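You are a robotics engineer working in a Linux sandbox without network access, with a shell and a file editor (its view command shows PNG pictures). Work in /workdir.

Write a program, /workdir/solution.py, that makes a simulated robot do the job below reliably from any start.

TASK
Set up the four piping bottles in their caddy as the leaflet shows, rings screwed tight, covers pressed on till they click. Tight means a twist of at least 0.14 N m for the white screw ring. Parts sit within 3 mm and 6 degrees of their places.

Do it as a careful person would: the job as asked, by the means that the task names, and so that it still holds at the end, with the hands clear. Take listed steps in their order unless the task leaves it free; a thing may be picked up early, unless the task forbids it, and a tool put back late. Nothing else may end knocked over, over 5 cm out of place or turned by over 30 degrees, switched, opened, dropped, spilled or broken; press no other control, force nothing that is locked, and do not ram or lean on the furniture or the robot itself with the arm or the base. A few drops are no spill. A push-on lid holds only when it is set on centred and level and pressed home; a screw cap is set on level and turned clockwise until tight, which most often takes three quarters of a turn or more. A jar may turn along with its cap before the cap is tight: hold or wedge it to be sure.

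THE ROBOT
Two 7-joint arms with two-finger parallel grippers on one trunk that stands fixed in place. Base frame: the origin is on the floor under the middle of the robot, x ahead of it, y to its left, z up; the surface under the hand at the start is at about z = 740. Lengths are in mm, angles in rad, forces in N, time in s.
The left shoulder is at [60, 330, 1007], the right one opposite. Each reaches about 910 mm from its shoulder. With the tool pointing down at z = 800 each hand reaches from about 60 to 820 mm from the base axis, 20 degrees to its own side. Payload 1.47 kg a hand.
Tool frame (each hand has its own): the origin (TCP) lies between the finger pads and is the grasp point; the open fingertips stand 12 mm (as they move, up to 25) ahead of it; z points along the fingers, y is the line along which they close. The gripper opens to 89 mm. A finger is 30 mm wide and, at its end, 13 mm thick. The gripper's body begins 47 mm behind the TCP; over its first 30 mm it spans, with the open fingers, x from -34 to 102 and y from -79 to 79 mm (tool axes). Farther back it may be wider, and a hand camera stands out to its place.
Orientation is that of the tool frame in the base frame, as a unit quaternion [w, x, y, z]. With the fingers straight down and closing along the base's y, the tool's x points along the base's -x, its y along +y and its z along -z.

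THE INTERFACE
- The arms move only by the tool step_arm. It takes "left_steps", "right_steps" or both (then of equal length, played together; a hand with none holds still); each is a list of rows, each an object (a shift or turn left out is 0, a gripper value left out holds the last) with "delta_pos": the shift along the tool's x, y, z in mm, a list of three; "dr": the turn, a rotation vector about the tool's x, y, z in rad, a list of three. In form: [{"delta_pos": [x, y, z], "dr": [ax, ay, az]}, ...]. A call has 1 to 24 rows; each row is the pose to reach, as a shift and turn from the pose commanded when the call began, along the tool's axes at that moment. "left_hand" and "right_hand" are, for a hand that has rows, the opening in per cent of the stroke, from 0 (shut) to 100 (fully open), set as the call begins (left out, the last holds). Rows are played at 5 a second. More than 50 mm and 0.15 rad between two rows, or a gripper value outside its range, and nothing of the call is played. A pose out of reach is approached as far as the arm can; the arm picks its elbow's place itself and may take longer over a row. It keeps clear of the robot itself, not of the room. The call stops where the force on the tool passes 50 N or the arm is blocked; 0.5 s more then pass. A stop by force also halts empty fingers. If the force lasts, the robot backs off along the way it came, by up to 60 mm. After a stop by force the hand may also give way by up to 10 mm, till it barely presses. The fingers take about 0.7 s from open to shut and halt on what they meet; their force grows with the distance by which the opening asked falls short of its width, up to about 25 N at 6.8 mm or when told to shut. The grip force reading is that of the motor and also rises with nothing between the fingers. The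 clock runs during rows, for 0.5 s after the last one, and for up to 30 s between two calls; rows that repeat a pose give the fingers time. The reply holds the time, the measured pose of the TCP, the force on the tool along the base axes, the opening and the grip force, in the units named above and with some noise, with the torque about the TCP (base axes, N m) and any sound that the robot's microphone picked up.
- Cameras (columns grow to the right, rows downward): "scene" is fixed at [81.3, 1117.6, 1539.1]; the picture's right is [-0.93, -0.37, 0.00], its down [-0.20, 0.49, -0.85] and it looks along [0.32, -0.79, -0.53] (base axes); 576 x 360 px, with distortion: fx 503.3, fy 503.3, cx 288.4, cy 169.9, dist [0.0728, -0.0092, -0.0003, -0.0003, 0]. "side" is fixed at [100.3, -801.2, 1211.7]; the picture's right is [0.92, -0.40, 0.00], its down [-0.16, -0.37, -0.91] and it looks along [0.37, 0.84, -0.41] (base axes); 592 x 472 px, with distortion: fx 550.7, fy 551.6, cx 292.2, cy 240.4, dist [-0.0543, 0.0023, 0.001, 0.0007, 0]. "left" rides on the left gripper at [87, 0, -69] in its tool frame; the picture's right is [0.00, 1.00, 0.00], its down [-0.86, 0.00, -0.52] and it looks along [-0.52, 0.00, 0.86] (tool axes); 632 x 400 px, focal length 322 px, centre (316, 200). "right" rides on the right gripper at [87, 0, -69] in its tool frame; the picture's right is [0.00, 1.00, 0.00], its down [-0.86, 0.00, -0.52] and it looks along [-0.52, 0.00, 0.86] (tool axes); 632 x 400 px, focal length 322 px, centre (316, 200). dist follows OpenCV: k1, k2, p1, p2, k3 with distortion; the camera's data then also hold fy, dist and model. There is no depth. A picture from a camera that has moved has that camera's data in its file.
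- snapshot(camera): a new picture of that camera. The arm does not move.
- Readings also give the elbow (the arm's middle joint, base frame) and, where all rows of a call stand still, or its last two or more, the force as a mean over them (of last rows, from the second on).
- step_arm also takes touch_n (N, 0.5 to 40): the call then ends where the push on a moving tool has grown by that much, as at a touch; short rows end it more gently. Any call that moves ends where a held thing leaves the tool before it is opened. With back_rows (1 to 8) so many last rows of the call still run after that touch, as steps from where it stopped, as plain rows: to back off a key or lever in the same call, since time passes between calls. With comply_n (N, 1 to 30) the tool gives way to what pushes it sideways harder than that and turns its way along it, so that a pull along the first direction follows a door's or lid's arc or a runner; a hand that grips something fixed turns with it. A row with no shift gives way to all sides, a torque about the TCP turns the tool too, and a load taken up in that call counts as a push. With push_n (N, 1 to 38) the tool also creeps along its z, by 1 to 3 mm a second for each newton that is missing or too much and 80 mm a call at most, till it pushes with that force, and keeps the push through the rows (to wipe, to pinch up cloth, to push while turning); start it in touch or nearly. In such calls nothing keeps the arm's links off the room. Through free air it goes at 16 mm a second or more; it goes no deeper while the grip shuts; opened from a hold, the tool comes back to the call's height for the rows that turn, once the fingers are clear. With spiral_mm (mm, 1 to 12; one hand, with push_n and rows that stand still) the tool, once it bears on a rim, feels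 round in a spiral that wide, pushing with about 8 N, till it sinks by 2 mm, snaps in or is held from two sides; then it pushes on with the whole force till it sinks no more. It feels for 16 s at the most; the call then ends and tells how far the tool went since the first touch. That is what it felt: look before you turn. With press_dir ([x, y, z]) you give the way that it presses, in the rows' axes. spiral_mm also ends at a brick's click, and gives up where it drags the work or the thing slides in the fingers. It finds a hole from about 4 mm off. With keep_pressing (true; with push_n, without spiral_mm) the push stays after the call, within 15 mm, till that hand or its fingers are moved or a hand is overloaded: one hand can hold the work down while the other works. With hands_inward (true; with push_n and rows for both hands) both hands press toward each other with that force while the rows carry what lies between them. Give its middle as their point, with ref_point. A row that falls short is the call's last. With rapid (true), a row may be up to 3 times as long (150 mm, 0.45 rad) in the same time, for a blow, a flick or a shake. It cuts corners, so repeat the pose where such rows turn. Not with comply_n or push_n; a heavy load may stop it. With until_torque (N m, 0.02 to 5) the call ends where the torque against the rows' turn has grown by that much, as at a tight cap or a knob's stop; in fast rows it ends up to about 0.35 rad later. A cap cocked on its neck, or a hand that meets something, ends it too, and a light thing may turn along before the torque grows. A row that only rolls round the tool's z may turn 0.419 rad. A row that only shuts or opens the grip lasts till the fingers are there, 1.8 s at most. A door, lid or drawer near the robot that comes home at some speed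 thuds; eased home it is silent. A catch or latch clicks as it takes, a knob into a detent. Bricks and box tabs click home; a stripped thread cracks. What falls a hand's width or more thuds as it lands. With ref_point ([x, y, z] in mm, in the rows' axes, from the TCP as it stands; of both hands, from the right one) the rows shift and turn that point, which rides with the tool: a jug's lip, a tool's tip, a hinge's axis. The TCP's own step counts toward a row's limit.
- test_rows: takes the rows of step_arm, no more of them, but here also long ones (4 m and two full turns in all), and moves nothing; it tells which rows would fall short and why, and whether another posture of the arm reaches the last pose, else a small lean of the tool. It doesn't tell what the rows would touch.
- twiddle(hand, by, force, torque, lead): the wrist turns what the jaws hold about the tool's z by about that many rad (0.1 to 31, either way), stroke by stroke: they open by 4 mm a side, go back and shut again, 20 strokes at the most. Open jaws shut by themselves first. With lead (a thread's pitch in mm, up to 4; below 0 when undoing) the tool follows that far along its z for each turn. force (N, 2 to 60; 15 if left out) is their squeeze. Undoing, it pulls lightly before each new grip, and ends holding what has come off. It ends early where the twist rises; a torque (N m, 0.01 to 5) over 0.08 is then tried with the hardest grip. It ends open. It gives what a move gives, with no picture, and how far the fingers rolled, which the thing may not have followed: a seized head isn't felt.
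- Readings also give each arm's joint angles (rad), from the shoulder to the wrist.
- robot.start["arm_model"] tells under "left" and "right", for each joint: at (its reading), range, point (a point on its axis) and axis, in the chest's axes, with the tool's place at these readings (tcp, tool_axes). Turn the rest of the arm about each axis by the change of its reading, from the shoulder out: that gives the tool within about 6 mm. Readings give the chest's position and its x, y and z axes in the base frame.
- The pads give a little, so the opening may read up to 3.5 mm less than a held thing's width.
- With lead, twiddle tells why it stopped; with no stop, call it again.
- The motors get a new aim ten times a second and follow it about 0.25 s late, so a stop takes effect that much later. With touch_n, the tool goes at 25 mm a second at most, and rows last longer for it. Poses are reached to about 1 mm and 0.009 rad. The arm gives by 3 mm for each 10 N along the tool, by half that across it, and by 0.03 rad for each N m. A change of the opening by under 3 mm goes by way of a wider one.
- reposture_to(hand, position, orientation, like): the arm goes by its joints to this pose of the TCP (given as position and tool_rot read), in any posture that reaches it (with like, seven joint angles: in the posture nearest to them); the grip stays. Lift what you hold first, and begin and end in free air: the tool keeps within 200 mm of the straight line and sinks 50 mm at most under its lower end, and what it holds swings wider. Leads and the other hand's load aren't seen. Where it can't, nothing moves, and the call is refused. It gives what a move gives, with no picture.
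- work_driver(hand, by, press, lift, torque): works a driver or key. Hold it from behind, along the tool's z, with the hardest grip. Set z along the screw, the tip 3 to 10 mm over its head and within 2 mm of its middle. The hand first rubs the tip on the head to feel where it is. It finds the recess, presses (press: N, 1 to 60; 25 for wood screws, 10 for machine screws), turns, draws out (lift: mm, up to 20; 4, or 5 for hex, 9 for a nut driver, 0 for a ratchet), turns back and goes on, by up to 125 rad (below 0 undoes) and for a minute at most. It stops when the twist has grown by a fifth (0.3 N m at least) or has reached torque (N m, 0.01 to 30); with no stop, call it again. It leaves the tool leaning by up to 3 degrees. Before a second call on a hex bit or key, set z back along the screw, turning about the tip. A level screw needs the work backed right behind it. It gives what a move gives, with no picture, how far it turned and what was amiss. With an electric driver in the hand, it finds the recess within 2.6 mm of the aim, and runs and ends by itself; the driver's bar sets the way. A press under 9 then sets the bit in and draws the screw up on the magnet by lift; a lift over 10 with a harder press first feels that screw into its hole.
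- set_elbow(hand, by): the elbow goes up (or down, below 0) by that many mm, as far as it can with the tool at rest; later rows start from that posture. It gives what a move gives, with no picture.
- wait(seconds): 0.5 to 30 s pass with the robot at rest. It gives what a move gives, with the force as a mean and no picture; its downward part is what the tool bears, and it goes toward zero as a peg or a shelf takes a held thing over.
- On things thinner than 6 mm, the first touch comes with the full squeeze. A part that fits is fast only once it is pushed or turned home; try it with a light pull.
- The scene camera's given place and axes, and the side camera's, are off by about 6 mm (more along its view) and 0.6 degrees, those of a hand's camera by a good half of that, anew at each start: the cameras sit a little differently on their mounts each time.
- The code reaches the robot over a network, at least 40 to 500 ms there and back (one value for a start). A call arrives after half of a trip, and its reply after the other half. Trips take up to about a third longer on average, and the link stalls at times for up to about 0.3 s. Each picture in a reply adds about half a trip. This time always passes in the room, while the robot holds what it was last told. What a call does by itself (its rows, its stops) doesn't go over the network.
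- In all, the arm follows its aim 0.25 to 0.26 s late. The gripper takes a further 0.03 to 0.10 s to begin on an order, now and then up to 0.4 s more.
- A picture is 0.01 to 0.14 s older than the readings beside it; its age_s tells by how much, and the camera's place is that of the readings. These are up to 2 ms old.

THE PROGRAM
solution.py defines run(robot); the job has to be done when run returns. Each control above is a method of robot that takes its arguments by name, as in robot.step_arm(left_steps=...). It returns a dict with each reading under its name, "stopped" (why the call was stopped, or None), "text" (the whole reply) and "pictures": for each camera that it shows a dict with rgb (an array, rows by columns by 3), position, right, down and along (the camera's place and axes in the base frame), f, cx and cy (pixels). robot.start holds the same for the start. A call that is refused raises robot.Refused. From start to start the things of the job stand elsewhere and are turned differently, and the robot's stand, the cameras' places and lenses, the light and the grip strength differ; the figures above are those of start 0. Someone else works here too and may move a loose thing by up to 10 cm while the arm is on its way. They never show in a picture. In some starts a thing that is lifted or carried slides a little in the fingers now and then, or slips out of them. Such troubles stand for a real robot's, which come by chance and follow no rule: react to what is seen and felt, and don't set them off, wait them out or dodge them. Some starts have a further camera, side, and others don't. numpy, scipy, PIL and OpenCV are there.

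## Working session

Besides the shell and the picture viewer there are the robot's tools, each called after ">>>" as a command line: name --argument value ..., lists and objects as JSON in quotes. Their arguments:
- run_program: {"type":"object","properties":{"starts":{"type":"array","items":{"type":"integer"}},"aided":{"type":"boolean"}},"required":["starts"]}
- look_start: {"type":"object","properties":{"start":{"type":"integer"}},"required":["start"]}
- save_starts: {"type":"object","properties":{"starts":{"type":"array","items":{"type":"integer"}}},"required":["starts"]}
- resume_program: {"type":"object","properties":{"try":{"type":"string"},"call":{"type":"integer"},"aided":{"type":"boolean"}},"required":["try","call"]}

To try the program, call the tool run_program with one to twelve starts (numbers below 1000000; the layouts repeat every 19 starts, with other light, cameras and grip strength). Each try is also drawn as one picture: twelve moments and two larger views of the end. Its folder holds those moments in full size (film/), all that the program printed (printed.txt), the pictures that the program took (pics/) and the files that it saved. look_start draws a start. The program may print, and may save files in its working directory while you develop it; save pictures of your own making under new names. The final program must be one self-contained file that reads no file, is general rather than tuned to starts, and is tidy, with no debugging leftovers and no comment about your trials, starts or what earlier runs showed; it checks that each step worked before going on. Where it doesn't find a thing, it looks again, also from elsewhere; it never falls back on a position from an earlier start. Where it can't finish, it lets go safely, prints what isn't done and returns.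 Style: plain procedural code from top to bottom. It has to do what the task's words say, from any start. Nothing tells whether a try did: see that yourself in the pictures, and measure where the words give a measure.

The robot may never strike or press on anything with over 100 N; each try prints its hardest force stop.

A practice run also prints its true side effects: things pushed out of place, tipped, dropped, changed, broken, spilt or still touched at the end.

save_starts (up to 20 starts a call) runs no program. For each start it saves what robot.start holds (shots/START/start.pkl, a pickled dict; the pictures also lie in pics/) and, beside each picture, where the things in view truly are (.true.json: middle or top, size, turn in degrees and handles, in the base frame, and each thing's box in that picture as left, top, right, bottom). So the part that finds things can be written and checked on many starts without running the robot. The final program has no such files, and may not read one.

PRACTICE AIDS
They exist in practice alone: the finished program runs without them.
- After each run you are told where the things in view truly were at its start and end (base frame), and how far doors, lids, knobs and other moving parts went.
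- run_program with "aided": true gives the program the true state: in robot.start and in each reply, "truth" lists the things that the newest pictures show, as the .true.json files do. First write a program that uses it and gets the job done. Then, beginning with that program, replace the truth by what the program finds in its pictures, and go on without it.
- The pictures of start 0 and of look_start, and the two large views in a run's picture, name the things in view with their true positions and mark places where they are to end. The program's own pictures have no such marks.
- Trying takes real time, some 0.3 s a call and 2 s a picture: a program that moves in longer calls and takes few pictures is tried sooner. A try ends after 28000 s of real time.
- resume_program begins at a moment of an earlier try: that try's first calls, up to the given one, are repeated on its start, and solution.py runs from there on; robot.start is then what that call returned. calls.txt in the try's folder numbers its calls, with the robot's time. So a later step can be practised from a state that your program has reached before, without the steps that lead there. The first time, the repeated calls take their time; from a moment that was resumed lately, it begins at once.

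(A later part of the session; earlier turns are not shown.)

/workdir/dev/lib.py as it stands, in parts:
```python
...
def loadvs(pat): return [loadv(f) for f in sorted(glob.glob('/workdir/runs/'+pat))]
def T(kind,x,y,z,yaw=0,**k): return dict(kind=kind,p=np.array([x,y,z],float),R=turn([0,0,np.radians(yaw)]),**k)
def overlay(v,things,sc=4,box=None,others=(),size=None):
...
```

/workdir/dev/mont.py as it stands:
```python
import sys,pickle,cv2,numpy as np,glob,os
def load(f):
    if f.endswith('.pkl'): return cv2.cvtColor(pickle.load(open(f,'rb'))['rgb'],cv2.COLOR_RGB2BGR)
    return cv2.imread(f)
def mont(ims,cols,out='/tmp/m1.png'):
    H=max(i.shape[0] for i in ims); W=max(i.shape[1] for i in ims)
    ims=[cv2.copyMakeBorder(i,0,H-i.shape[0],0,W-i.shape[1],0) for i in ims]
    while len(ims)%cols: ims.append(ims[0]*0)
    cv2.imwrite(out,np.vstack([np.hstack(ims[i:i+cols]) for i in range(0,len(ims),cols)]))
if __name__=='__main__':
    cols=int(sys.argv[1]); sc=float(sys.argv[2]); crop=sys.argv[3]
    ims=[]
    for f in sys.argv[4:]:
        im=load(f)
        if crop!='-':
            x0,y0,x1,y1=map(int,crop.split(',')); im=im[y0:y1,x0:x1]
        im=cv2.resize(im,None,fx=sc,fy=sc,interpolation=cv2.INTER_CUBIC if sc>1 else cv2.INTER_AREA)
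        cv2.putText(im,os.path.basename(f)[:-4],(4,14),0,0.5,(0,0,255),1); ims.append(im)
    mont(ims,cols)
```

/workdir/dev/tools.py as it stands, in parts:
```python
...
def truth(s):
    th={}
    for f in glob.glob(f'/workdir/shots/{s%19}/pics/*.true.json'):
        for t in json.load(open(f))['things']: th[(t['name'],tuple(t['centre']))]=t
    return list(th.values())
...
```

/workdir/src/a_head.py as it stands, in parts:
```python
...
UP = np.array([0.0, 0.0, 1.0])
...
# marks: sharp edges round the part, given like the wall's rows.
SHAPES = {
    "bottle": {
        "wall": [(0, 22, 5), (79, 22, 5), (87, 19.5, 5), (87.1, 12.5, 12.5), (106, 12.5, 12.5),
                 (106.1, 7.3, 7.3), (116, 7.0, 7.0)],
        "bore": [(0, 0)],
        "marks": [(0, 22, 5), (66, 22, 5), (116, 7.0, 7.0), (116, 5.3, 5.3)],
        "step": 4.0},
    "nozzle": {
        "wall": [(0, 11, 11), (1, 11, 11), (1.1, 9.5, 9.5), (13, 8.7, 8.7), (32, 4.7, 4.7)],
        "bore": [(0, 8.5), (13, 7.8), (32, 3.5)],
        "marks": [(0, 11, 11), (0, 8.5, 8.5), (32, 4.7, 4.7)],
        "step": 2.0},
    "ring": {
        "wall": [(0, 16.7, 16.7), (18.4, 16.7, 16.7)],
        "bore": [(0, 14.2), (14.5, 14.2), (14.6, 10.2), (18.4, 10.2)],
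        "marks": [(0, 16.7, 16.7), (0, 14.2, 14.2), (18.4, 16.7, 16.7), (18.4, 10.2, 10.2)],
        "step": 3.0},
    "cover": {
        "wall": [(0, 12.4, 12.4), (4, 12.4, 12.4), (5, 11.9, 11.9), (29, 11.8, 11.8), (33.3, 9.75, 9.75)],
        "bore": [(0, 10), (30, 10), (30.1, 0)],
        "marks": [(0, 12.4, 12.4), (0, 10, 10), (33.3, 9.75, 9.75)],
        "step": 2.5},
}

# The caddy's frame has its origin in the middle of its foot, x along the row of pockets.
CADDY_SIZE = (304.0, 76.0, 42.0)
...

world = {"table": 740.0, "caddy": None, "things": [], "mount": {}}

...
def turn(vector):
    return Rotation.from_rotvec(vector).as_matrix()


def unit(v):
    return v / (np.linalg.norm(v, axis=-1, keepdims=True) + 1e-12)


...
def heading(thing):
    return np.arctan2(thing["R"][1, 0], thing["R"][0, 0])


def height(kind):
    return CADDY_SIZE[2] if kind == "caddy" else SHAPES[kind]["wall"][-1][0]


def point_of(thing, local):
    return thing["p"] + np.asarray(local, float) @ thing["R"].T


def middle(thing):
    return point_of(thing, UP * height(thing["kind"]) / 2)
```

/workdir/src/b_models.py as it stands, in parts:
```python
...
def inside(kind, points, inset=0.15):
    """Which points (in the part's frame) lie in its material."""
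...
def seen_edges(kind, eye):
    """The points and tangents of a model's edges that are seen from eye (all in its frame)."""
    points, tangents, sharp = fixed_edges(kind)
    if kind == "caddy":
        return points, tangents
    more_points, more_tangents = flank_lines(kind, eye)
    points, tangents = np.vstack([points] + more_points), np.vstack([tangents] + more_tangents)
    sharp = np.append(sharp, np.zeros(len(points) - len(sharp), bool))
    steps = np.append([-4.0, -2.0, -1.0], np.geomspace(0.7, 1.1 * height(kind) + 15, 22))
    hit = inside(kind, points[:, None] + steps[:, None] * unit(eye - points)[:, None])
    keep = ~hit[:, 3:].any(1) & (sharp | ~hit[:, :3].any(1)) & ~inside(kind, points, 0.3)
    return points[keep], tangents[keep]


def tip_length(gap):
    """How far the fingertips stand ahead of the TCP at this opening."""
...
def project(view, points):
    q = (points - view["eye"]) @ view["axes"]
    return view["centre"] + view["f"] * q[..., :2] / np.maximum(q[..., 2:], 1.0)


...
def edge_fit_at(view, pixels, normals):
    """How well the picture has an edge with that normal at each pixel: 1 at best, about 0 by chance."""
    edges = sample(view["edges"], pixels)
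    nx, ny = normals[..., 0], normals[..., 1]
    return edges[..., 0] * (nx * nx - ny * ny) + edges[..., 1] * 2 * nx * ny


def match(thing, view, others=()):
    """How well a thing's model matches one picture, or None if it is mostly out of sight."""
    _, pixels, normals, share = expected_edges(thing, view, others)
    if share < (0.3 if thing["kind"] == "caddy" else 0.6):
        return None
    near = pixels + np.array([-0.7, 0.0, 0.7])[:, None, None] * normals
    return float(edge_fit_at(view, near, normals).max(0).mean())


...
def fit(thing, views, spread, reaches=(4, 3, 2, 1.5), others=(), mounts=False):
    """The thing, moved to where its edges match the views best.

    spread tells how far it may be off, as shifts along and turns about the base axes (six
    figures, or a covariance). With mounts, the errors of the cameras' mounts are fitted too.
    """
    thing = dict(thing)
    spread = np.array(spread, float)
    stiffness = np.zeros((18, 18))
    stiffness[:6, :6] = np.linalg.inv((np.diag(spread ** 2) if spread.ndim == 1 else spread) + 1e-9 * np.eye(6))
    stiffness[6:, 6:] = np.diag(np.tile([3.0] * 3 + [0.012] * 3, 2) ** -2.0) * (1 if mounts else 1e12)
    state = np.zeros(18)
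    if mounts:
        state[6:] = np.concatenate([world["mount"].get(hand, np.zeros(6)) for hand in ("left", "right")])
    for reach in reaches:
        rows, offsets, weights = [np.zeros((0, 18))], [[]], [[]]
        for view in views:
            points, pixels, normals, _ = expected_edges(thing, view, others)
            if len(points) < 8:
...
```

```bash
cd /workdir; python3 - <<'E'
import re
s=open('src/a_head.py').read()
a=s.index('SHAPES = {'); b=s.index("# The caddy's frame")
s=s[:a]+'''SHAPES = {
    "bottle": {
        "wall": [(0, 22, 5), (80, 22, 5), (88, 13.5, 6), (88.1, 12, 12), (105, 12, 12),
                 (105.1, 7.5, 7.5), (112, 7.3, 7.3), (114.4, 6, 6)],
        "bore": [(0, 0)],
        "marks": [(0, 22, 5), (68, 22, 5), (80, 22, 5), (105.1, 7.5, 7.5), (114.4, 6, 6), (114.4, 4.5, 4.5)],
        "step": 3.0},
    "nozzle": {
        "wall": [(0, 11.2, 11.2), (1, 11.2, 11.2), (1.1, 9.5, 9.5), (11, 9.1, 9.1), (31.7, 4.5, 4.5)],
        "bore": [(0, 8.5), (6, 8.3), (6.1, 0)],
        "marks": [(1, 11.2, 11.2), (0, 8.5, 8.5), (1.1, 9.5, 9.5), (31.7, 3.0, 3.0)],
        "step": 2.0},
    "ring": {
        "wall": [(0, 16.9, 16.9), (16, 16.9, 16.9), (18.4, 16.2, 16.2)],
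        "bore": [(0, 13.5), (14.5, 13.5), (14.6, 9.8), (18.4, 9.8)],
        "marks": [(0, 16.9, 16.9), (0, 13.5, 13.5), (18.4, 16.2, 16.2), (18.4, 9.8, 9.8)],
        "step": 3.0},
    "cover": {
        "wall": [(0, 12.5, 12.5), (4, 12.5, 12.5), (5, 12, 12), (30, 11.6, 11.6), (33.3, 9.5, 9.5)],
        "bore": [(0, 10), (6, 10), (6.1, 0)],
        "marks": [(0, 12.5, 12.5), (0, 10, 10), (33.3, 9.5, 9.5)],
        "step": 2.5},
}

'''+s[b:]
open('src/a_head.py','w').write(s)
s=open('src/b_models.py').read()
s=s.replace('''    keep = ~hit[:, 3:].any(1) & (sharp | ~hit[:, :3].any(1)) & ~inside(kind, points, 0.3)
''','''    keep = ~hit[:, 3:].any(1) & (sharp | ~hit[:, :3].any(1)) & ~inside(kind, points, 0.3)
    if eye[2] > 0:
        outward = np.hypot(points[:, 0], points[:, 1]) > SHAPES[kind]["bore"][0][1] + 0.1
        keep &= (points[:, 2] > 0) | outward
''')
open('src/b_models.py','w').write(s)
E
cat > /tmp/ov.py <<'E'
exec(open('/workdir/dev/lib.py').read())
world['mount']=pickle.load(open('/tmp/mount0.pkl','rb'))
vs=loadvs('004_start0/*.pkl')+loadvs('007_start0/*cal.pkl')
ims=[]
def LY(x,y,z,az,tilt,kind='nozzle'):
    R=turn([0,0,np.radians(az)])@turn([0,np.radians(tilt),0]); return dict(kind=kind,R=R,p=np.array([x,y,z])-R[:,2]*height(kind)/2)
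best=None
for az in range(0,360,15):
    t=LY(665,-273,747.5,az,103); use=[v for v in vs if 'lying' in v['file']]; t=fit(t,use,[2,2,.5,.03,.03,.2]); m=np.mean([match(t,v) or 0 for v in use])
    if best is None or m>best[0]: best=(m,t)
print(best[0],middle(best[1]),best[1]['R'][:,2])
for t in [T('bottle',642,140,740,156),T('bottle',350,327,740,94),T('nozzle',438,-309,744),T('nozzle',567,22,740),best[1],T('ring',447,-377,740),T('cover',592,-378,740)]:
    use=[v for v in vs if (match(t,v) or 0)>0.1]
    f=fit(t,use,[2,2,.3,0,0,.05]); print(t['kind'],f['p']-t['p'],len(use),np.array([match(f,v) or 0 for v in use]))
    use.sort(key=lambda v:np.linalg.norm(v['eye']-middle(t)))
    for v in use[:3]: ims.append(overlay(v,[f],size=250))
mont(ims,6)
E
python3 /tmp/ov.py
```

```text
0.5340578527619445 [ 665.35 -273.8   747.76] [ 0.51  0.83 -0.24]
bottle [ 1.31 -0.11  0.05] 4 [0.69 0.79 0.59 0.6 ]
bottle [-0.24 -0.24  0.75] 8 [0.57 0.64 0.69 0.68 0.7  0.7  0.7  0.67]
nozzle [ 0.87 -1.01 -0.32] 7 [0.65 0.58 0.62 0.55 0.54 0.57 0.3 ]
nozzle [ 0.24 -0.22 -0.59] 17 [0.46 0.42 0.49 0.51 0.52 0.51 0.5  0.49 0.49 0.43 0.55 0.56 0.52 0.5  0.44 0.51 0.51]
nozzle [-0.34  0.11  0.06] 8 [0.39 0.4  0.58 0.53 0.52 0.52 0.33 0.24]
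ring [ 1.53 -0.74 -0.27] 6 [0.57 0.68 0.18 0.38 0.61 0.49]
cover [ 0.79 -0.34 -0.21] 7 [0.74 0.68 0.75 0.77 0.78 0.79 0.6 ]
```

View /tmp/m1.png

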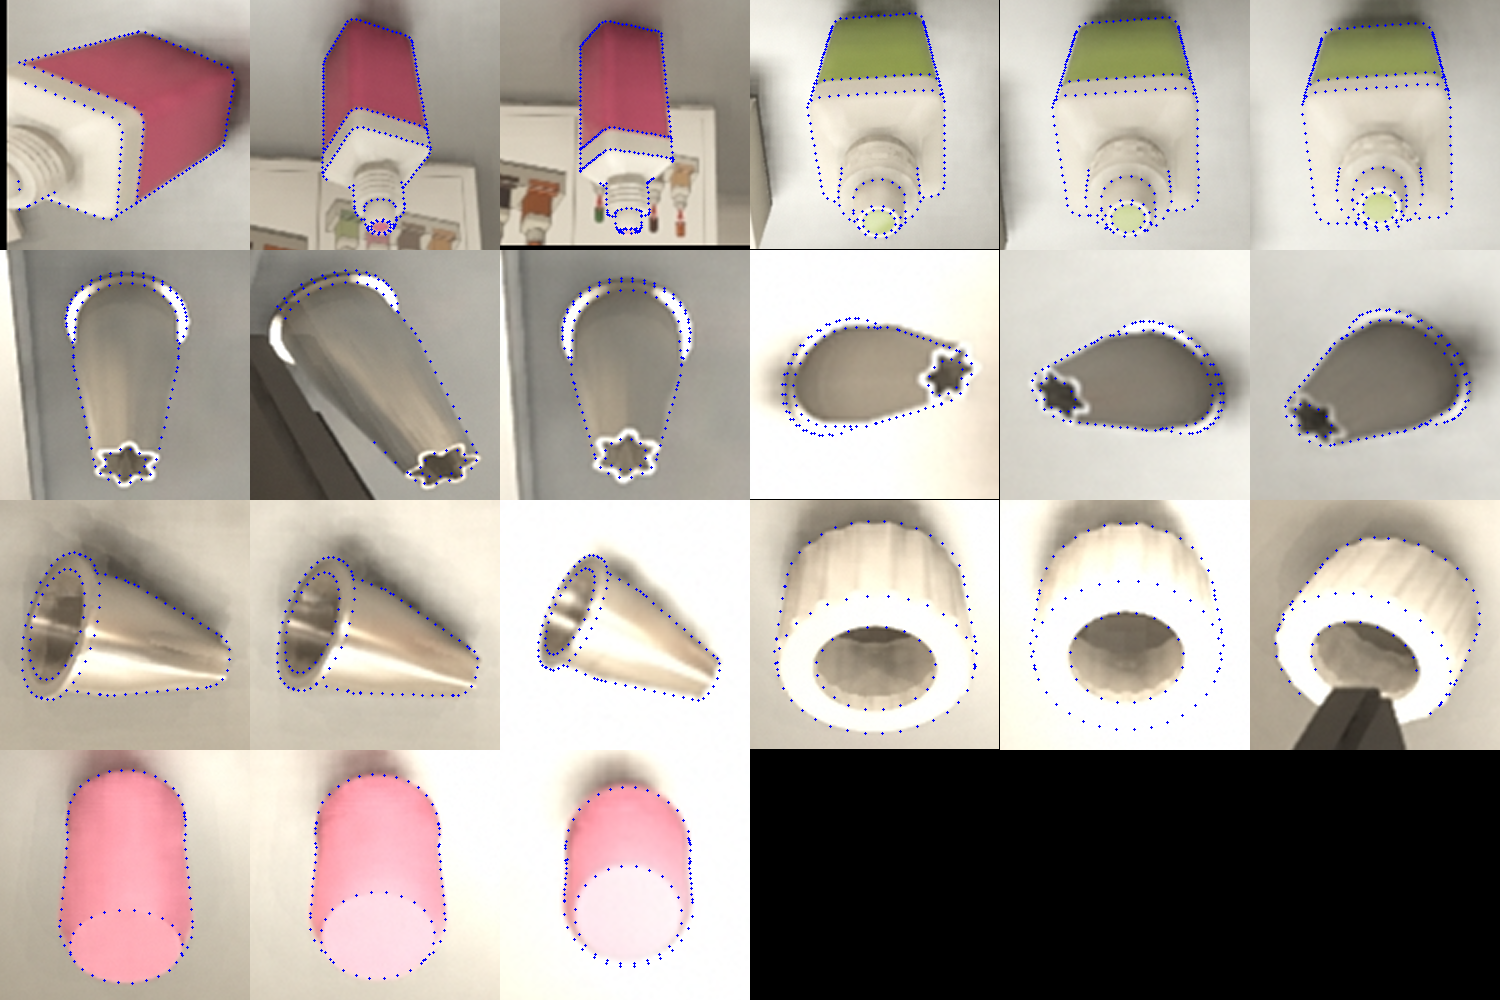

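```bash
cd /workdir; cat > src/c_search.py <<'E'


# ---------------------------------------------------------------- searching

def level_edges(view):
    """A view's edges with the directions that they have on a level plane, and each pixel's weight."""
    if "level" not in view:
        rays = (np.dstack(np.indices(view["clear"].shape)[::-1]) - view["centre"]) / view["f"]
        twice = view["edges"][..., 0] + 1j * view["edges"][..., 1]
        way = np.exp(0.5j * np.angle(twice))
        normals = np.dstack([way.real, way.imag, -way.real * rays[..., 0] - way.imag * rays[..., 1]]) @ view["axes"].T
        level = np.abs(twice) * np.exp(2j * np.arctan2(normals[..., 1], normals[..., 0]))
        steep = np.maximum(-unit(np.dstack([rays, np.ones(level.shape)])) @ view["axes"][2], 0)
        field = np.dstack([level.real, level.imag, np.ones(level.shape)]) * (view["clear"] * steep ** 2)[..., None]
        view["level"] = cv2.GaussianBlur(field.astype(np.float32), (0, 0), 1.0)
    return view["level"]


def edge_layer(views, area, z):
    """What the views agree on at height z over an area (x0, x1, y0, y1): edges and weight per cell."""
    size = (int((area[3] - area[2]) / CELL), int((area[1] - area[0]) / CELL))
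    total = np.zeros((size[1], size[0], 3), np.float32)
    for view in views:
        lens = np.array([[view["f"], 0, view["centre"][0]], [0, view["f"], view["centre"][1]], [0, 0, 1]])
        plane = np.column_stack([(0, CELL, 0), (CELL, 0, 0), (area[0], area[2], z) - view["eye"]])
        total += cv2.warpPerspective(level_edges(view), lens @ view["axes"].T @ plane, size,
                                     flags=cv2.INTER_LINEAR | cv2.WARP_INVERSE_MAP)
    return total[..., :2] / (total[..., 2:] + 0.3), total[..., 2]


def posed(kind, centre, tilt=0.0, yaw=0.0):
    """A thing with its middle at centre and its axis tilted toward the heading yaw."""
    axes = turn(UP * yaw) @ turn([0, tilt, 0])
    return {"kind": kind, "R": axes, "p": np.asarray(centre, float) - axes[:, 2] * height(kind) / 2}


def propose(kind, stance, floor, layer, area, count):
    """The places where the edges seen from above best fit a kind of thing in one stance."""
    tilt, lift, period, steps = stance
    best, best_yaw, padded = None, 0.0, {}
    for yaw in np.arange(steps) * period / steps:
        thing = posed(kind, (0, 0, floor + lift), tilt, yaw)
        local, tangents = seen_edges(kind, (UP * 3000 - thing["p"]) @ thing["R"])
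        points, tangents = point_of(thing, local), tangents @ thing["R"].T
        flat = np.abs(tangents[:, 2]) < 0.7
        twice = -np.exp(2j * np.arctan2(tangents[flat, 1], tangents[flat, 0])) / flat.sum()
        score = None
        for (x, y, z), weight in zip(points[flat], twice):
            level = 3 * round(z / 3)
            if level not in padded:
                padded[level] = [np.pad(layer(level)[..., k], 90) for k in (0, 1)]
            row, column = 90 + round(x / CELL), 90 + round(y / CELL)
            for field, factor in zip(padded[level], (weight.real, weight.imag)):
                part = field[row:row + field.shape[0] - 180, column:column + field.shape[1] - 180]
                score = part * factor if score is None else cv2.scaleAdd(part, factor, score.astype(np.float32, copy=False))
        best_yaw = np.where(best is None or score > best, yaw, best_yaw) * np.ones(score.shape)
        best = score if best is None else np.maximum(best, score)
    rows, columns = np.nonzero((best == cv2.dilate(best, np.ones((7, 7)))) & (best > 0.03))
    order = np.argsort(-best[rows, columns])[:count]
    return [dict(posed(kind, (area[0] + CELL * r, area[2] + CELL * c, floor + lift), tilt, best_yaw[r, c]), vote=best[r, c])
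            for r, c in zip(rows[order], columns[order])]
E
cat >> src/a_head.py <<'E'
E
python3 - <<'E'
s=open('/workdir/src/a_head.py').read()
s=s.replace('''world = {''','''# How a thing can rest: tilt of its axis, height of its middle, and the period and number of headings to try.
STANCES = {
    "caddy": [(0, 21, np.pi, 90)],
    "bottle": [(0, 57.2, np.pi / 2, 9), (np.pi / 2, 22, 2 * np.pi, 48)],
    "nozzle": [(0, 15.9, 0, 1), (1.79, 7.8, 2 * np.pi, 24)],
    "ring": [(0, 9.2, 0, 1), (np.pi, 9.2, 0, 1), (np.pi / 2, 16.9, 2 * np.pi, 24)],
    "cover": [(0, 16.7, 0, 1), (np.pi, 16.7, 0, 1), (1.6, 12.1, 2 * np.pi, 24)],
}
CELL = 2.0
WORKSPACE = (120, 920, -720, 600)

world = {''')
open('/workdir/src/a_head.py','w').write(s)
E
cat > /tmp/t1.py <<'E'
exec(open('/workdir/dev/lib.py').read())
for s in range(19,29):
    world['mount']={}
    vs=loadvs('006_start%d/s*.pkl'%s); t0=time.time()
    area=WORKSPACE
    lay=functools.lru_cache(None)(lambda z: cv2.GaussianBlur(edge_layer(vs,area,z)[0],(0,0),1.0))
    c=propose('caddy',STANCES['caddy'][0],740,lay,area,4)
    tr=[t for t in truth(s) if 'caddy' in t['name']][0]
    print(s,tr['centre'],tr['yaw'],'%.1fs'%(time.time()-t0),[(middle(t)[:2].round().tolist(),round(np.degrees(heading(t))),round(float(t['vote']),2)) for t in c])
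E
python3 /tmp/t1.py
```

```text
19 [404.0, 111.0, 761.0] 89.0 12.6s [([402.0, 112.0], 88, 0.27), ([392.0, 112.0], 90, 0.24), ([300.0, 118.0], 90, 0.21), ([300.0, 132.0], 90, 0.2)]
20 [450.0, 140.0, 761.0] 73.0 10.4s [([448.0, 138.0], 72, 0.26), ([472.0, 208.0], 72, 0.18), ([428.0, 64.0], 74, 0.18), ([462.0, 212.0], 74, 0.16)]
21 [449.0, -35.0, 761.0] -87.0 10.6s [([440.0, -36.0], 94, 0.26), ([448.0, -36.0], 94, 0.26), ([434.0, 38.0], 94, 0.2), ([444.0, 38.0], 94, 0.2)]
22 [530.0, 92.0, 761.0] -1.0 9.6s [([532.0, 92.0], 0, 0.24), ([602.0, 90.0], 0, 0.16), ([458.0, 92.0], 0, 0.16), ([278.0, -468.0], 90, 0.13)]
23 [494.0, 98.0, 761.0] -68.0 9.5s [([494.0, 100.0], 112, 0.25), ([484.0, 96.0], 112, 0.24), ([466.0, 170.0], 112, 0.17), ([522.0, 30.0], 112, 0.17)]
24 [428.0, -59.0, 761.0] -86.0 11.7s [([424.0, -60.0], 94, 0.28), ([418.0, 14.0], 94, 0.19), ([428.0, -134.0], 94, 0.18), ([408.0, 14.0], 94, 0.17)]
25 [364.0, 64.0, 761.0] 121.0 10.0s [([364.0, 64.0], 120, 0.26), ([404.0, -2.0], 122, 0.2), ([326.0, 126.0], 122, 0.19), ([444.0, -66.0], 122, 0.15)]
26 [392.0, 229.0, 761.0] 56.0 10.1s [([390.0, 230.0], 56, 0.21), ([348.0, 166.0], 56, 0.15), ([432.0, 292.0], 56, 0.14), ([852.0, -428.0], 90, 0.14)]
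27 [403.0, 18.0, 761.0] -90.0 10.3s [([390.0, 16.0], 90, 0.2), ([400.0, 14.0], 90, 0.2), ([302.0, 42.0], 90, 0.2), ([302.0, -12.0], 90, 0.17)]
28 [386.0, 22.0, 761.0] -99.0 11.3s [([386.0, 22.0], 80, 0.28), ([398.0, 96.0], 82, 0.2), ([376.0, -54.0], 82, 0.18), ([388.0, 96.0], 82, 0.18)]
```

```bash
cd /workdir; python3 - <<'E'
s=open('src/c_search.py').read()
a=s.index('def propose')
s=s[:a]+'''def propose(kind, stance, floor, layer, area, count):
    """The places where the edges seen from above best fit a kind of thing in one stance."""
    tilt, lift, period, steps = stance
    best, best_yaw = np.zeros((2, *layer(0)[0].shape), np.float32)[:, BORDER:-BORDER, BORDER:-BORDER]
    for yaw in np.arange(steps) * period / steps:
        thing = posed(kind, (0, 0, floor + lift), tilt, yaw)
        local, tangents = seen_edges(kind, (UP * 3000 - thing["p"]) @ thing["R"])
        points, tangents = point_of(thing, local), tangents @ thing["R"].T
        flat = np.abs(tangents[:, 2]) < 0.7
        twice = -np.exp(2j * np.arctan2(tangents[flat, 1], tangents[flat, 0])) / flat.sum()
        score = np.zeros(best.shape, np.float32)
        for (x, y, z), weight in zip(points[flat], twice):
            row, column = BORDER + round(x / CELL), BORDER + round(y / CELL)
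            for field, factor in zip(layer(3 * round((z - world["table"]) / 3)), (weight.real, weight.imag)):
                cv2.scaleAdd(field[row:row + best.shape[0], column:column + best.shape[1]], factor, score, dst=score)
        best_yaw[score > best] = yaw
        best = np.maximum(best, score)
    rows, columns = np.nonzero((best == cv2.dilate(best, np.ones((5, 5)))) & (best > 0.03))
    order = np.argsort(-best[rows, columns])[:count]
    return [dict(posed(kind, (area[0] + CELL * r, area[2] + CELL * c, floor + lift), tilt, best_yaw[r, c]), vote=best[r, c])
            for r, c in zip(rows[order], columns[order])]


def layers(views, area):
    """A function that gives the two padded edge fields at a height over the table."""
    @functools.lru_cache(None)
    def layer(lift):
        return [np.pad(field, BORDER) for field in cv2.split(edge_layer(views, area, world["table"] + lift)[0])]
    return layer


def support(thing, views, others=()):
    """How well the views bear a thing out; nearer views count more, and a single one counts less."""
    scores = [(match(thing, view, others), view) for view in views]
    rows = np.array([(score, min(1.0, 330 / np.linalg.norm(view["eye"] - middle(thing))) ** 2)
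                     for score, view in scores if score is not None] + [(0, 0.25)])
    return float(rows[:, 0] @ rows[:, 1] / rows[:, 1].sum())


def views_of(thing, views, count):
    """The nearest views that have the thing's middle in their frame."""
    def framed(view):
        return np.all(np.abs(project(view, middle(thing)) - view["centre"]) < view["centre"])
    return sorted(filter(framed, views), key=lambda view: np.linalg.norm(view["eye"] - middle(thing)))[:count]
'''
open('src/c_search.py','w').write(s)
s=open('src/a_head.py').read()
s=s.replace("CELL = 2.0\n","CELL, BORDER = 2.0, 82\n")
open('src/a_head.py','w').write(s)
E
cat > /tmp/t1.py <<'E'
exec(open('/workdir/dev/lib.py').read())
M={}
for s in range(19,29):
    world['mount']={}
    vs=loadvs('006_start%d/s*.pkl'%s); t0=time.time()
    area=WORKSPACE
    c=propose('caddy',STANCES['caddy'][0],740,layers(vs,area),area,6)
    t1=time.time()
    res=[]
    for t in c:
        for fl in (0,np.pi):
            use=views_of(t,vs,6)
            f=fit(dict(t,R=t['R']@turn(UP*fl)),use,[6,6,.1,0,0,.03],(6,4,3)); res.append((support(f,use),f))
    res.sort(key=lambda r:-r[0])
    tr=[t for t in truth(s) if 'caddy' in t['name']][0]
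    print(s,tr['centre'],tr['yaw'],'%.1fs %.1f'%(t1-t0,time.time()-t1),[(middle(t)[:2].round().tolist(),round(np.degrees(heading(t))),round(m,2)) for m,t in res[:4]])
    f=fit(res[0][1],vs,[6,6,.1,0,0,.03],(5,4,3,2,1.5),mounts=True); print('   ',f['p'],np.degrees(heading(f)).round(1),round(support(f,vs),2),world['mount']['left']*[1,1,1,1e3,1e3,1e3],world['mount']['right']*[1,1,1,1e3,1e3,1e3])
    M[s]=(world['mount'],f)
pickle.dump(M,open('/tmp/M.pkl','wb'))
E
python3 /tmp/t1.py
```

```text
19 [404.0, 111.0, 761.0] 89.0 8.4s 0.4 [([402.0, 112.0], 89, 0.55), ([402.0, 112.0], -91, 0.45), ([401.0, 38.0], 89, 0.42), ([392.0, 112.0], 89, 0.41)]
    [400.09 113.95 740.27] 88.7 0.76 [ 0.09 -1.51  3.11  6.61  5.38  4.89] [-0.61 -0.95  2.19 -0.11 -0.73 -2.61]
20 [450.0, 140.0, 761.0] 73.0 6.8s 0.5 [([451.0, 137.0], 73, 0.63), ([451.0, 137.0], -107, 0.51), ([473.0, 208.0], 73, 0.49), ([441.0, 140.0], -107, 0.44)]
    [448.6  136.98 739.87] 73.4 0.73 [ 0.15 -1.01 -1.44  3.28  0.99 -1.08] [ -0.28   1.21   2.38   1.04 -13.05  -0.43]
21 [449.0, -35.0, 761.0] -87.0 7.3s 0.6 [([450.0, -37.0], -86, 0.49), ([450.0, -37.0], 94, 0.44), ([441.0, -37.0], -86, 0.42), ([441.0, -37.0], 94, 0.42)]
    [448.82 -34.27 740.21] -86.9 0.77 [ 2.31  0.76  3.15  2.57 -0.01  4.25] [-2.92 -2.81  0.86  3.89  2.62 -3.08]
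22 [530.0, 92.0, 761.0] -1.0 7.6s 0.5 [([534.0, 90.0], 0, 0.5), ([534.0, 89.0], 180, 0.41), ([460.0, 91.0], 0, 0.4), ([603.0, 90.0], 0, 0.36)]
    [531.33  92.1  739.86] -0.6 0.77 [-0.4  -2.05  3.82  1.36 -1.41  4.36] [ -0.11   0.05   0.62 -11.25   5.53   3.4 ]
23 [494.0, 98.0, 761.0] -68.0 10.9s 0.5 [([496.0, 99.0], -68, 0.54), ([496.0, 99.0], 112, 0.47), ([485.0, 95.0], 112, 0.45), ([485.0, 95.0], -68, 0.45)]
    [492.19 100.01 739.83] -67.5 0.7 [-0.15 -0.88 -3.8  10.37  1.29 -3.89] [-0.1   2.04  3.61  3.55  3.63 -4.38]
24 [428.0, -59.0, 761.0] -86.0 10.7s 0.9 [([424.0, -60.0], -86, 0.65), ([425.0, -60.0], 94, 0.57), ([429.0, -135.0], -86, 0.47), ([414.0, -61.0], -86, 0.46)]
    [424.42 -59.69 740.2 ] -85.9 0.76 [ 1.29 -1.11 -2.42  1.63  1.05 -3.85] [-1.32  1.42  1.7   2.2   2.81  0.16]
25 [364.0, 64.0, 761.0] 121.0 9.3s 0.7 [([365.0, 63.0], 121, 0.6), ([366.0, 63.0], -59, 0.51), ([327.0, 127.0], 121, 0.45), ([404.0, -1.0], 121, 0.45)]
    [366.21  63.44 740.17] 121.1 0.7 [-0.23  0.32  1.21 -1.71  1.53 -2.67] [ 0.25  0.43 -2.86  4.73  2.92 -1.92]
26 [392.0, 229.0, 761.0] 56.0 8.9s 0.6 [([391.0, 228.0], 56, 0.33), ([349.0, 168.0], 56, 0.33), ([391.0, 228.0], -125, 0.29), ([267.0, -555.0], 89, 0.28)]
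    [394.25 228.66 739.89] 55.9 0.7 [-0.55  2.51 -9.73  3.08 -0.9  -0.67] [ 0.41  1.65  1.37 -3.08 -3.86 -2.28]
27 [403.0, 18.0, 761.0] -90.0 9.9s 0.5 [([402.0, 15.0], -90, 0.51), ([402.0, 15.0], 90, 0.45), ([391.0, 15.0], -91, 0.39), ([390.0, 15.0], 89, 0.38)]
    [404.03  15.61 739.83] -90.5 0.78 [-1.01  3.48 -7.69  0.1  -0.29 -4.93] [ 0.9   0.1   0.92 -1.85 -1.57  1.93]
28 [386.0, 22.0, 761.0] -99.0 9.2s 0.7 [([387.0, 21.0], -99, 0.67), ([387.0, 21.0], 81, 0.56), ([398.0, 96.0], -99, 0.52), ([376.0, -53.0], -99, 0.49)]
    [385.56  21.21 740.33] -98.7 0.79 [-0.71 -1.63  1.49  2.83  0.35 -1.32] [ 0.72 -0.8   3.3  -0.23  2.22  0.3 ]
```

```bash
cd /workdir; sed -i 's/np.tile(\[3.0\] \* 3 + \[0.012\] \* 3, 2)/np.tile([2.5, 2.5, 5.0] + [0.008] * 3, 2)/' src/b_models.py
cat > /tmp/t2.py <<'E'
exec(open('/workdir/dev/lib.py').read())
M=pickle.load(open('/tmp/M.pkl','rb'))
ALL={}
for s in map(int,sys.argv[1:]):
    world['mount'],cad=M[s]
    vs=loadvs('006_start%d/s*.pkl'%s); t0=time.time()
    area=WORKSPACE; lay=layers(vs,area); TR=truth(s); known=[]
    print('==',s)
    for kind in ('bottle','cover','ring','nozzle'):
        t0=time.time(); c=[]
        for st in STANCES[kind][:2 if kind=='nozzle' else 1]:
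            for fl in (740,744)[:1 if kind=='bottle' else 2]:
                c+=[dict(t,rank=i) for i,t in enumerate(propose(kind,st,fl,lay,area,15))]
        t1=time.time(); res=[]
        for t in c:
            use=views_of(t,vs,5)
            f=fit(t,use,[3,3,2,0,0,.15],(4,2.5,1.5),others=known); res.append((support(f,use,known),f))
        res.sort(key=lambda r:-r[0]); keep=[]
        for m,f in res:
            if all(np.linalg.norm(middle(f)[:2]-middle(g)[:2])>15 for _,g in keep): keep.append((m,f))
        out=[]
        for m,f in keep[:7]:
            d=[(np.linalg.norm(middle(f)[:2]-t['centre'][:2]),t['name']) for t in TR]; d,n=min(d)
            out.append('%.2f/v%.2f#%d:%s'%(m,f['vote'],f['rank'],('OK%.0f'%d if kind in n else n.split()[-1]) if d<12 else '(%d,%d)'%tuple(middle(f)[:2]))+('L' if f['R'][2,2]<.5 else ''))
        print(' ',kind,'%.1f %.1fs'%(t1-t0,time.time()-t1),' '.join(out))
        if kind=='bottle': known=[f for _,f in keep[:4]]
E
(python3 /tmp/t2.py 19 20 21 22 23 > /tmp/o1 & python3 /tmp/t2.py 24 25 26 27 28 >/tmp/o2; wait); cat /tmp/o1 /tmp/o2
```

```text
== 19
  bottle 4.5 1.3s 0.62/v0.22#2:OK5 0.62/v0.22#1:OK5 0.62/v0.23#0:OK5 0.62/v0.19#3:OK6 0.23/v0.14#4:(382,-612) 0.20/v0.12#12:(285,300) 0.16/v0.13#7:(285,99)
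  cover 1.1 2.6s 0.74/v0.26#3:OK5 0.74/v0.28#1:OK5 0.70/v0.27#2:(505,-149) 0.70/v0.30#0:OK5 0.40/v0.13#6:ring 0.33/v0.15#4:(481,-475) 0.32/v0.12#10:(405,-476)
  ring 0.9 2.2s 0.65/v0.33#0:OK5 0.61/v0.32#1:OK5 0.59/v0.27#3:OK5 0.58/v0.28#2:OK6 0.25/v0.13#10:(567,-473) 0.25/v0.13#11:(492,-476) 0.25/v0.13#12:(369,-446)
  nozzle 2.3 3.4s 0.53/v0.18#1:OK5 0.50/v0.14#8:OK5 0.50/v0.20#1:OK5 0.44/v0.32#3:(263,-53)L 0.42/v0.31#5:(263,-187)L 0.41/v0.30#14:(264,-99)L 0.41/v0.17#3:ring
== 20
  bottle 3.6 1.3s 0.69/v0.27#0:OK3 0.66/v0.22#3:OK3 0.65/v0.22#2:OK4 0.64/v0.22#1:OK3 0.23/v0.10#7:(518,-584) 0.22/v0.10#12:(439,-573) 0.21/v0.13#4:(624,513)
  cover 1.3 2.6s 0.75/v0.24#3:OK3 0.75/v0.30#2:OK3 0.72/v0.33#1:(712,-464) 0.69/v0.31#2:OK4 0.36/v0.13#12:ring 0.36/v0.16#6:ring 0.32/v0.17#4:ring
  ring 0.6 2.1s 0.66/v0.37#0:OK3 0.66/v0.34#2:OK3 0.64/v0.36#1:OK4 0.57/v0.31#3:OK3 0.27/v0.14#11:cover 0.27/v0.15#6:(706,-464) 0.26/v0.14#5:(626,-588)
  nozzle 2.7 5.4s 0.53/v0.19#4:OK4 0.53/v0.19#2:OK4 0.43/v0.23#0:ring 0.41/v0.15#11:OK4 0.41/v0.19#3:(709,-464) 0.39/v0.19#4:cover 0.35/v0.13#14:cover
== 21
  bottle 4.3 2.4s 0.66/v0.24#1:OK1 0.65/v0.23#3:OK2 0.64/v0.23#2:OK2 0.64/v0.26#0:OK2 0.25/v0.10#14:(440,-143) 0.22/v0.10#13:(430,72) 0.22/v0.14#4:(626,517)
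  cover 1.2 3.3s 0.74/v0.27#2:OK1 0.72/v0.20#3:OK1 0.71/v0.29#0:(658,-467) 0.69/v0.28#1:OK2 0.36/v0.16#4:ring 0.33/v0.15#5:ring 0.33/v0.12#10:(458,-577)
  ring 0.8 2.4s 0.73/v0.35#1:OK1 0.73/v0.27#3:OK1 0.68/v0.30#3:OK1 0.68/v0.30#2:OK1 0.36/v0.15#7:(507,556) 0.27/v0.13#12:(651,-465) 0.26/v0.15#6:(449,-70)
  nozzle 3.1 6.2s 0.52/v0.20#1:OK1 0.52/v0.13#9:OK1 0.52/v0.21#0:OK1 0.45/v0.19#2:OK1 0.37/v0.25#1:(423,-555)L 0.36/v0.18#3:ring 0.35/v0.18#1:(656,-466)
== 22
  bottle 4.0 1.9s 0.67/v0.23#2:OK1 0.67/v0.24#1:OK1 0.66/v0.26#0:OK1 0.61/v0.23#3:OK1 0.22/v0.09#13:(439,-571) 0.22/v0.11#9:(437,-690) 0.22/v0.13#4:(397,74)
  cover 1.2 2.7s 0.77/v0.35#0:OK1 0.74/v0.29#1:OK1 0.72/v0.29#2:(713,-412) 0.69/v0.26#3:OK1 0.36/v0.16#4:ring 0.36/v0.13#11:ring 0.36/v0.13#9:ring
  ring 0.8 2.9s 0.73/v0.31#2:OK1 0.69/v0.33#0:OK0 0.59/v0.28#2:OK1 0.56/v0.27#3:OK1 0.33/v0.13#7:cover 0.32/v0.12#10:(510,555) 0.25/v0.12#13:(629,-585)
  nozzle 3.3 7.3s 0.53/v0.21#0:OK0 0.52/v0.15#7:OK1 0.49/v0.18#2:OK0 0.39/v0.14#10:(710,-412) 0.38/v0.21#1:ring 0.35/v0.15#5:cover 0.33/v0.17#4:ring
== 23
  bottle 4.0 2.5s 0.68/v0.25#0:OK2 0.64/v0.25#1:OK3 0.63/v0.22#2:OK3 0.57/v0.21#3:OK3 0.25/v0.10#9:(483,-566) 0.20/v0.11#7:(576,-566) 0.19/v0.11#4:(633,556)
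  cover 1.3 2.7s 0.77/v0.30#1:OK2 0.75/v0.37#0:OK2 0.73/v0.24#3:(657,-166) 0.64/v0.29#2:OK2 0.35/v0.17#4:ring 0.33/v0.15#5:ring 0.30/v0.13#10:ring
  ring 0.7 2.6s 0.75/v0.39#1:OK2 0.75/v0.39#0:OK2 0.66/v0.33#2:OK2 0.65/v0.31#3:OK2 0.31/v0.13#11:(518,-574) 0.30/v0.13#12:cover 0.29/v0.17#4:(459,471)
  nozzle 2.6 4.2s 0.55/v0.20#1:OK3 0.54/v0.18#4:OK2 0.54/v0.19#2:OK2 0.52/v0.20#1:OK2 0.40/v0.17#6:cover 0.39/v0.25#13:(474,-555)L 0.33/v0.18#5:cover
== 24
  bottle 4.6 1.8s 0.65/v0.23#0:OK3 0.64/v0.23#1:OK3 0.62/v0.21#2:OK4 0.61/v0.17#3:OK3 0.22/v0.10#9:(581,505) 0.20/v0.09#13:(421,-165) 0.20/v0.10#12:(398,48)
  cover 1.0 2.3s 0.74/v0.29#0:OK3 0.72/v0.28#1:OK2 0.71/v0.27#2:(715,-89) 0.71/v0.25#1:OK3 0.36/v0.17#4:ring 0.35/v0.14#6:ring 0.30/v0.15#5:ring
  ring 0.7 1.8s 0.74/v0.39#0:OK3 0.73/v0.37#1:OK3 0.68/v0.33#1:OK3 0.65/v0.34#0:OK3 0.28/v0.12#14:cover 0.27/v0.14#9:(460,418) 0.26/v0.15#8:(420,-602)
  nozzle 2.1 4.6s 0.54/v0.19#1:OK3 0.52/v0.14#9:OK4 0.50/v0.15#8:OK3 0.50/v0.17#2:OK3 0.36/v0.21#0:cover 0.36/v0.14#10:(714,-88) 0.35/v0.17#3:cover
== 25
  bottle 3.4 1.3s 0.65/v0.25#3:OK3 0.64/v0.28#0:OK2 0.64/v0.27#2:OK2 0.61/v0.27#1:OK2 0.24/v0.11#9:(525,461) 0.23/v0.10#14:(338,-683) 0.20/v0.14#4:(274,178)
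  cover 1.1 2.0s 0.76/v0.25#1:OK2 0.74/v0.30#2:OK3 0.73/v0.31#1:(519,-520) 0.66/v0.28#3:OK2 0.33/v0.13#10:(368,482) 0.32/v0.12#12:(360,-628) 0.32/v0.17#5:ring
  ring 0.6 1.3s 0.72/v0.31#2:OK2 0.67/v0.35#0:OK2 0.63/v0.33#1:OK2 0.60/v0.30#3:OK2 0.28/v0.13#11:cover 0.27/v0.14#9:(363,409) 0.26/v0.13#12:cover
  nozzle 2.6 3.9s 0.53/v0.18#5:OK2 0.48/v0.16#8:OK2 0.41/v0.23#0:ring 0.37/v0.20#2:(320,570) 0.37/v0.17#7:cover 0.36/v0.16#7:(520,-515) 0.36/v0.25#11:(221,-31)L
== 26
  bottle 3.9 1.4s 0.64/v0.26#1:OK3 0.63/v0.24#2:OK3 0.61/v0.27#0:OK3 0.61/v0.23#3:OK3 0.26/v0.12#5:(295,497) 0.22/v0.10#11:(528,565) 0.20/v0.13#4:(423,-529)
  cover 1.3 2.3s 0.77/v0.33#0:OK2 0.74/v0.27#3:OK2 0.74/v0.30#1:(459,-141) 0.70/v0.29#2:OK2 0.42/v0.24#4:ring 0.31/v0.13#7:ring 0.31/v0.15#5:ring
  ring 0.8 2.1s 0.70/v0.34#0:OK3 0.68/v0.35#1:OK3 0.66/v0.31#3:OK2 0.63/v0.29#3:OK2 0.31/v0.15#8:cover 0.28/v0.16#7:nozzle 0.27/v0.14#12:(324,-503)
  nozzle 2.8 4.4s 0.53/v0.18#6:OK2 0.53/v0.22#1:OK3 0.53/v0.20#3:OK3 0.52/v0.21#2:OK2 0.42/v0.28#0:ring 0.37/v0.21#1:(319,567) 0.37/v0.25#7:(486,-509)L
== 27
  bottle 4.1 1.8s 0.64/v0.24#1:OK2 0.63/v0.22#2:OK2 0.62/v0.22#3:OK2 0.60/v0.24#0:OK2 0.21/v0.12#9:(386,-17) 0.17/v0.12#8:(387,156) 0.16/v0.15#5:(288,-56)
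  cover 1.3 2.6s 0.76/v0.33#0:OK2 0.75/v0.24#3:OK2 0.74/v0.28#2:OK2 0.74/v0.31#1:(565,-88) 0.34/v0.13#7:ring 0.32/v0.13#7:(379,-686) 0.32/v0.13#6:(435,546)
  ring 0.9 2.4s 0.75/v0.29#3:OK3 0.68/v0.30#1:OK2 0.64/v0.33#2:OK3 0.60/v0.28#2:OK2 0.28/v0.15#9:(374,-506) 0.27/v0.16#5:cover 0.27/v0.16#6:(400,130)
  nozzle 2.8 5.4s 0.54/v0.17#3:OK3 0.52/v0.20#0:OK2 0.44/v0.28#9:(268,-283)L 0.40/v0.28#11:(267,-43)L 0.39/v0.29#7:(267,275)L 0.38/v0.30#1:(267,295)L 0.36/v0.15#5:ring
== 28
  bottle 4.7 1.5s 0.67/v0.23#2:OK1 0.65/v0.24#1:OK1 0.63/v0.28#0:OK1 0.60/v0.23#3:OK1 0.28/v0.12#7:(384,-528) 0.23/v0.12#6:(385,-653) 0.21/v0.11#10:(457,-528)
  cover 1.3 2.6s 0.76/v0.22#3:OK1 0.76/v0.32#0:(597,-67) 0.74/v0.29#2:OK1 0.68/v0.31#1:OK1 0.38/v0.19#4:ring 0.32/v0.15#6:ring 0.31/v0.15#5:(485,-530)
  ring 0.8 2.1s 0.78/v0.43#0:OK1 0.70/v0.37#1:OK2 0.67/v0.35#2:OK1 0.65/v0.34#3:OK1 0.30/v0.17#5:(372,-503) 0.26/v0.18#4:cover 0.25/v0.17#4:(385,59)
  nozzle 2.7 4.9s 0.55/v0.21#1:OK1 0.50/v0.19#3:OK1 0.49/v0.21#1:OK0 0.47/v0.17#5:OK1 0.41/v0.30#0:(266,-399)L 0.40/v0.29#4:(266,-373)L 0.37/v0.28#8:(266,-565)L
```

```bash
cd /workdir; python3 - <<'E'
s=open('src/b_models.py').read()
s=s.replace('''def match(thing''','''def balance(directions):
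    """Weights that give each direction of edge a like say, however long it is."""
    weights = ((unit(directions) @ unit(directions).T) ** 12).sum(1) ** -0.8
    return weights / weights.sum()


def match(thing''')
s=s.replace('''    return float(edge_fit_at(view, near, normals).max(0).mean())''','''    return float(edge_fit_at(view, near, normals).max(0) @ balance(normals))''')
open('src/b_models.py','w').write(s)
s=open('src/c_search.py').read()
s=s.replace("/ flat.sum()","* balance(tangents[flat, :2])")
open('src/c_search.py','w').write(s)
s=open('/tmp/t2.py').read()
s=s.replace("        print(' ',kind,","        if kind in sys.argv[1]: print(' ',kind,").replace("sys.argv[1:]","sys.argv[2:]")
s=s.replace("            if all(np.lin","            if all(np.linalg.norm(middle(f)[:2]-middle(g)[:2])>22 for g in known) and all(np.lin").replace("if kind=='bottle': known=[f for _,f in keep[:4]]","known+=[f for _,f in keep[:4]]")
open('/tmp/t2.py','w').write(s)
E
(python3 /tmp/t2.py nozzle,ring 19 20 21 22 23 > /tmp/o1 & python3 /tmp/t2.py nozzle,bottle 24 25 26 27 28 >/tmp/o2; wait); cat /tmp/o1 /tmp/o2
```

```text
== 19
  ring 0.8 3.9s 0.66/v0.33#0:OK5 0.62/v0.32#1:OK5 0.60/v0.27#3:OK5 0.58/v0.28#2:OK6 0.26/v0.13#10:(567,-473) 0.26/v0.13#11:(492,-476) 0.25/v0.15#5:(396,152)
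  nozzle 2.6 6.5s 0.51/v0.19#0:OK5 0.51/v0.18#1:OK5 0.48/v0.18#2:OK5 0.30/v0.12#11:(408,575) 0.30/v0.25#4:(263,-53)L 0.28/v0.14#9:OK9 0.27/v0.15#8:(370,-448)
== 20
  ring 0.8 3.1s 0.67/v0.37#0:OK3 0.66/v0.34#2:OK3 0.65/v0.36#1:OK4 0.57/v0.31#3:OK3 0.26/v0.14#5:(626,-588) 0.26/v0.16#5:(420,-556) 0.25/v0.17#4:(413,29)
  nozzle 2.8 8.4s 0.52/v0.19#4:OK4 0.51/v0.19#2:OK4 0.41/v0.15#11:OK4 0.34/v0.22#14:OK5L 0.30/v0.12#14:(465,565) 0.30/v0.26#2:(424,-559)L 0.29/v0.28#0:(634,-554)L
== 21
  ring 0.8 2.9s 0.73/v0.35#1:OK1 0.73/v0.27#3:OK1 0.68/v0.30#3:OK1 0.68/v0.32#1:OK1 0.34/v0.15#7:(507,556) 0.28/v0.15#6:(449,-70) 0.26/v0.15#5:(453,-148)
  nozzle 2.9 7.5s 0.53/v0.20#1:OK1 0.50/v0.13#9:OK1 0.50/v0.21#0:OK1 0.46/v0.19#2:OK1 0.32/v0.24#1:(424,-554)L 0.31/v0.14#7:(465,567) 0.31/v0.24#2:(476,-157)L
== 22
  ring 0.8 3.3s 0.73/v0.31#2:OK1 0.69/v0.33#0:OK0 0.60/v0.28#2:OK1 0.57/v0.27#3:OK1 0.31/v0.12#10:(510,555) 0.26/v0.15#5:(414,472) 0.25/v0.14#5:(422,-552)
  nozzle 2.9 7.7s 0.53/v0.15#7:OK1 0.52/v0.21#0:OK0 0.47/v0.18#2:OK0 0.31/v0.24#2:(425,-556)L 0.30/v0.12#13:(466,566) 0.29/v0.23#5:(636,-551)L 0.29/v0.26#1:(439,104)L
== 23
  ring 0.8 3.5s 0.75/v0.39#0:OK2 0.75/v0.39#1:OK2 0.67/v0.35#1:OK2 0.66/v0.31#3:OK2 0.31/v0.13#11:(518,-574) 0.29/v0.17#4:(459,471) 0.27/v0.14#7:(472,-551)
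  nozzle 2.8 6.2s 0.53/v0.19#2:OK2 0.53/v0.20#1:OK2 0.53/v0.20#1:OK3 0.52/v0.18#4:OK2 0.34/v0.25#3:(684,-547)L 0.33/v0.25#2:(474,-554)L 0.33/v0.15#10:(464,-240)
== 24
  bottle 4.7 2.8s 0.64/v0.22#0:OK3 0.63/v0.22#1:OK3 0.61/v0.21#2:OK4 0.60/v0.16#3:OK3 0.23/v0.11#6:(582,505) 0.21/v0.12#5:(622,466) 0.20/v0.12#4:(581,462)
  nozzle 3.2 8.1s 0.53/v0.19#1:OK3 0.52/v0.15#8:OK3 0.50/v0.14#9:OK4 0.49/v0.17#2:OK3 0.29/v0.25#0:(395,402)L 0.29/v0.25#2:(422,-605)L 0.29/v0.24#5:(436,60)L
== 25
  bottle 5.7 2.0s 0.64/v0.27#0:OK2 0.63/v0.23#3:OK3 0.62/v0.25#2:OK2 0.61/v0.26#1:OK2 0.23/v0.12#6:(527,465) 0.22/v0.10#14:(336,-685) 0.21/v0.12#5:(274,178)
  nozzle 3.1 5.6s 0.52/v0.18#5:OK2 0.47/v0.16#8:OK2 0.38/v0.20#2:(320,570) 0.33/v0.23#13:(304,568)L 0.33/v0.15#12:(319,413) 0.32/v0.14#12:(361,-634) 0.31/v0.25#0:(297,402)L
== 26
  bottle 4.5 1.7s 0.62/v0.24#1:OK3 0.62/v0.22#2:OK3 0.60/v0.26#0:OK3 0.60/v0.22#3:OK3 0.25/v0.10#10:(295,497) 0.24/v0.12#5:(528,565) 0.23/v0.10#8:(362,513)
  nozzle 2.4 5.9s 0.53/v0.21#2:OK2 0.52/v0.20#3:OK3 0.52/v0.22#1:OK3 0.52/v0.18#6:OK2 0.38/v0.21#1:(319,567) 0.32/v0.16#8:(319,518) 0.32/v0.22#8:(367,499)L
== 27
  bottle 3.8 2.0s 0.63/v0.22#1:OK2 0.62/v0.21#3:OK2 0.61/v0.22#2:OK2 0.59/v0.23#0:OK2 0.19/v0.11#8:(389,95) 0.19/v0.10#12:(386,-17) 0.19/v0.10#14:(536,563)
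  nozzle 2.9 6.7s 0.52/v0.17#3:OK3 0.51/v0.20#0:OK2 0.48/v0.25#3:OK3L 0.36/v0.24#6:(417,498)L 0.33/v0.14#9:(412,516) 0.32/v0.23#14:(418,-667)L 0.31/v0.26#0:(344,500)L
== 28
  bottle 4.8 1.7s 0.67/v0.23#2:OK1 0.65/v0.23#1:OK1 0.64/v0.27#0:OK1 0.59/v0.22#3:OK1 0.23/v0.10#8:(384,-528) 0.18/v0.10#11:(457,-528) 0.18/v0.10#12:(384,-545)
  nozzle 3.0 7.0s 0.53/v0.21#1:OK1 0.49/v0.19#3:OK1 0.47/v0.17#5:OK1 0.47/v0.21#1:OK0 0.29/v0.26#5:(553,-589)L 0.29/v0.26#6:(375,-509)L 0.28/v0.26#2:(582,-498)L
```

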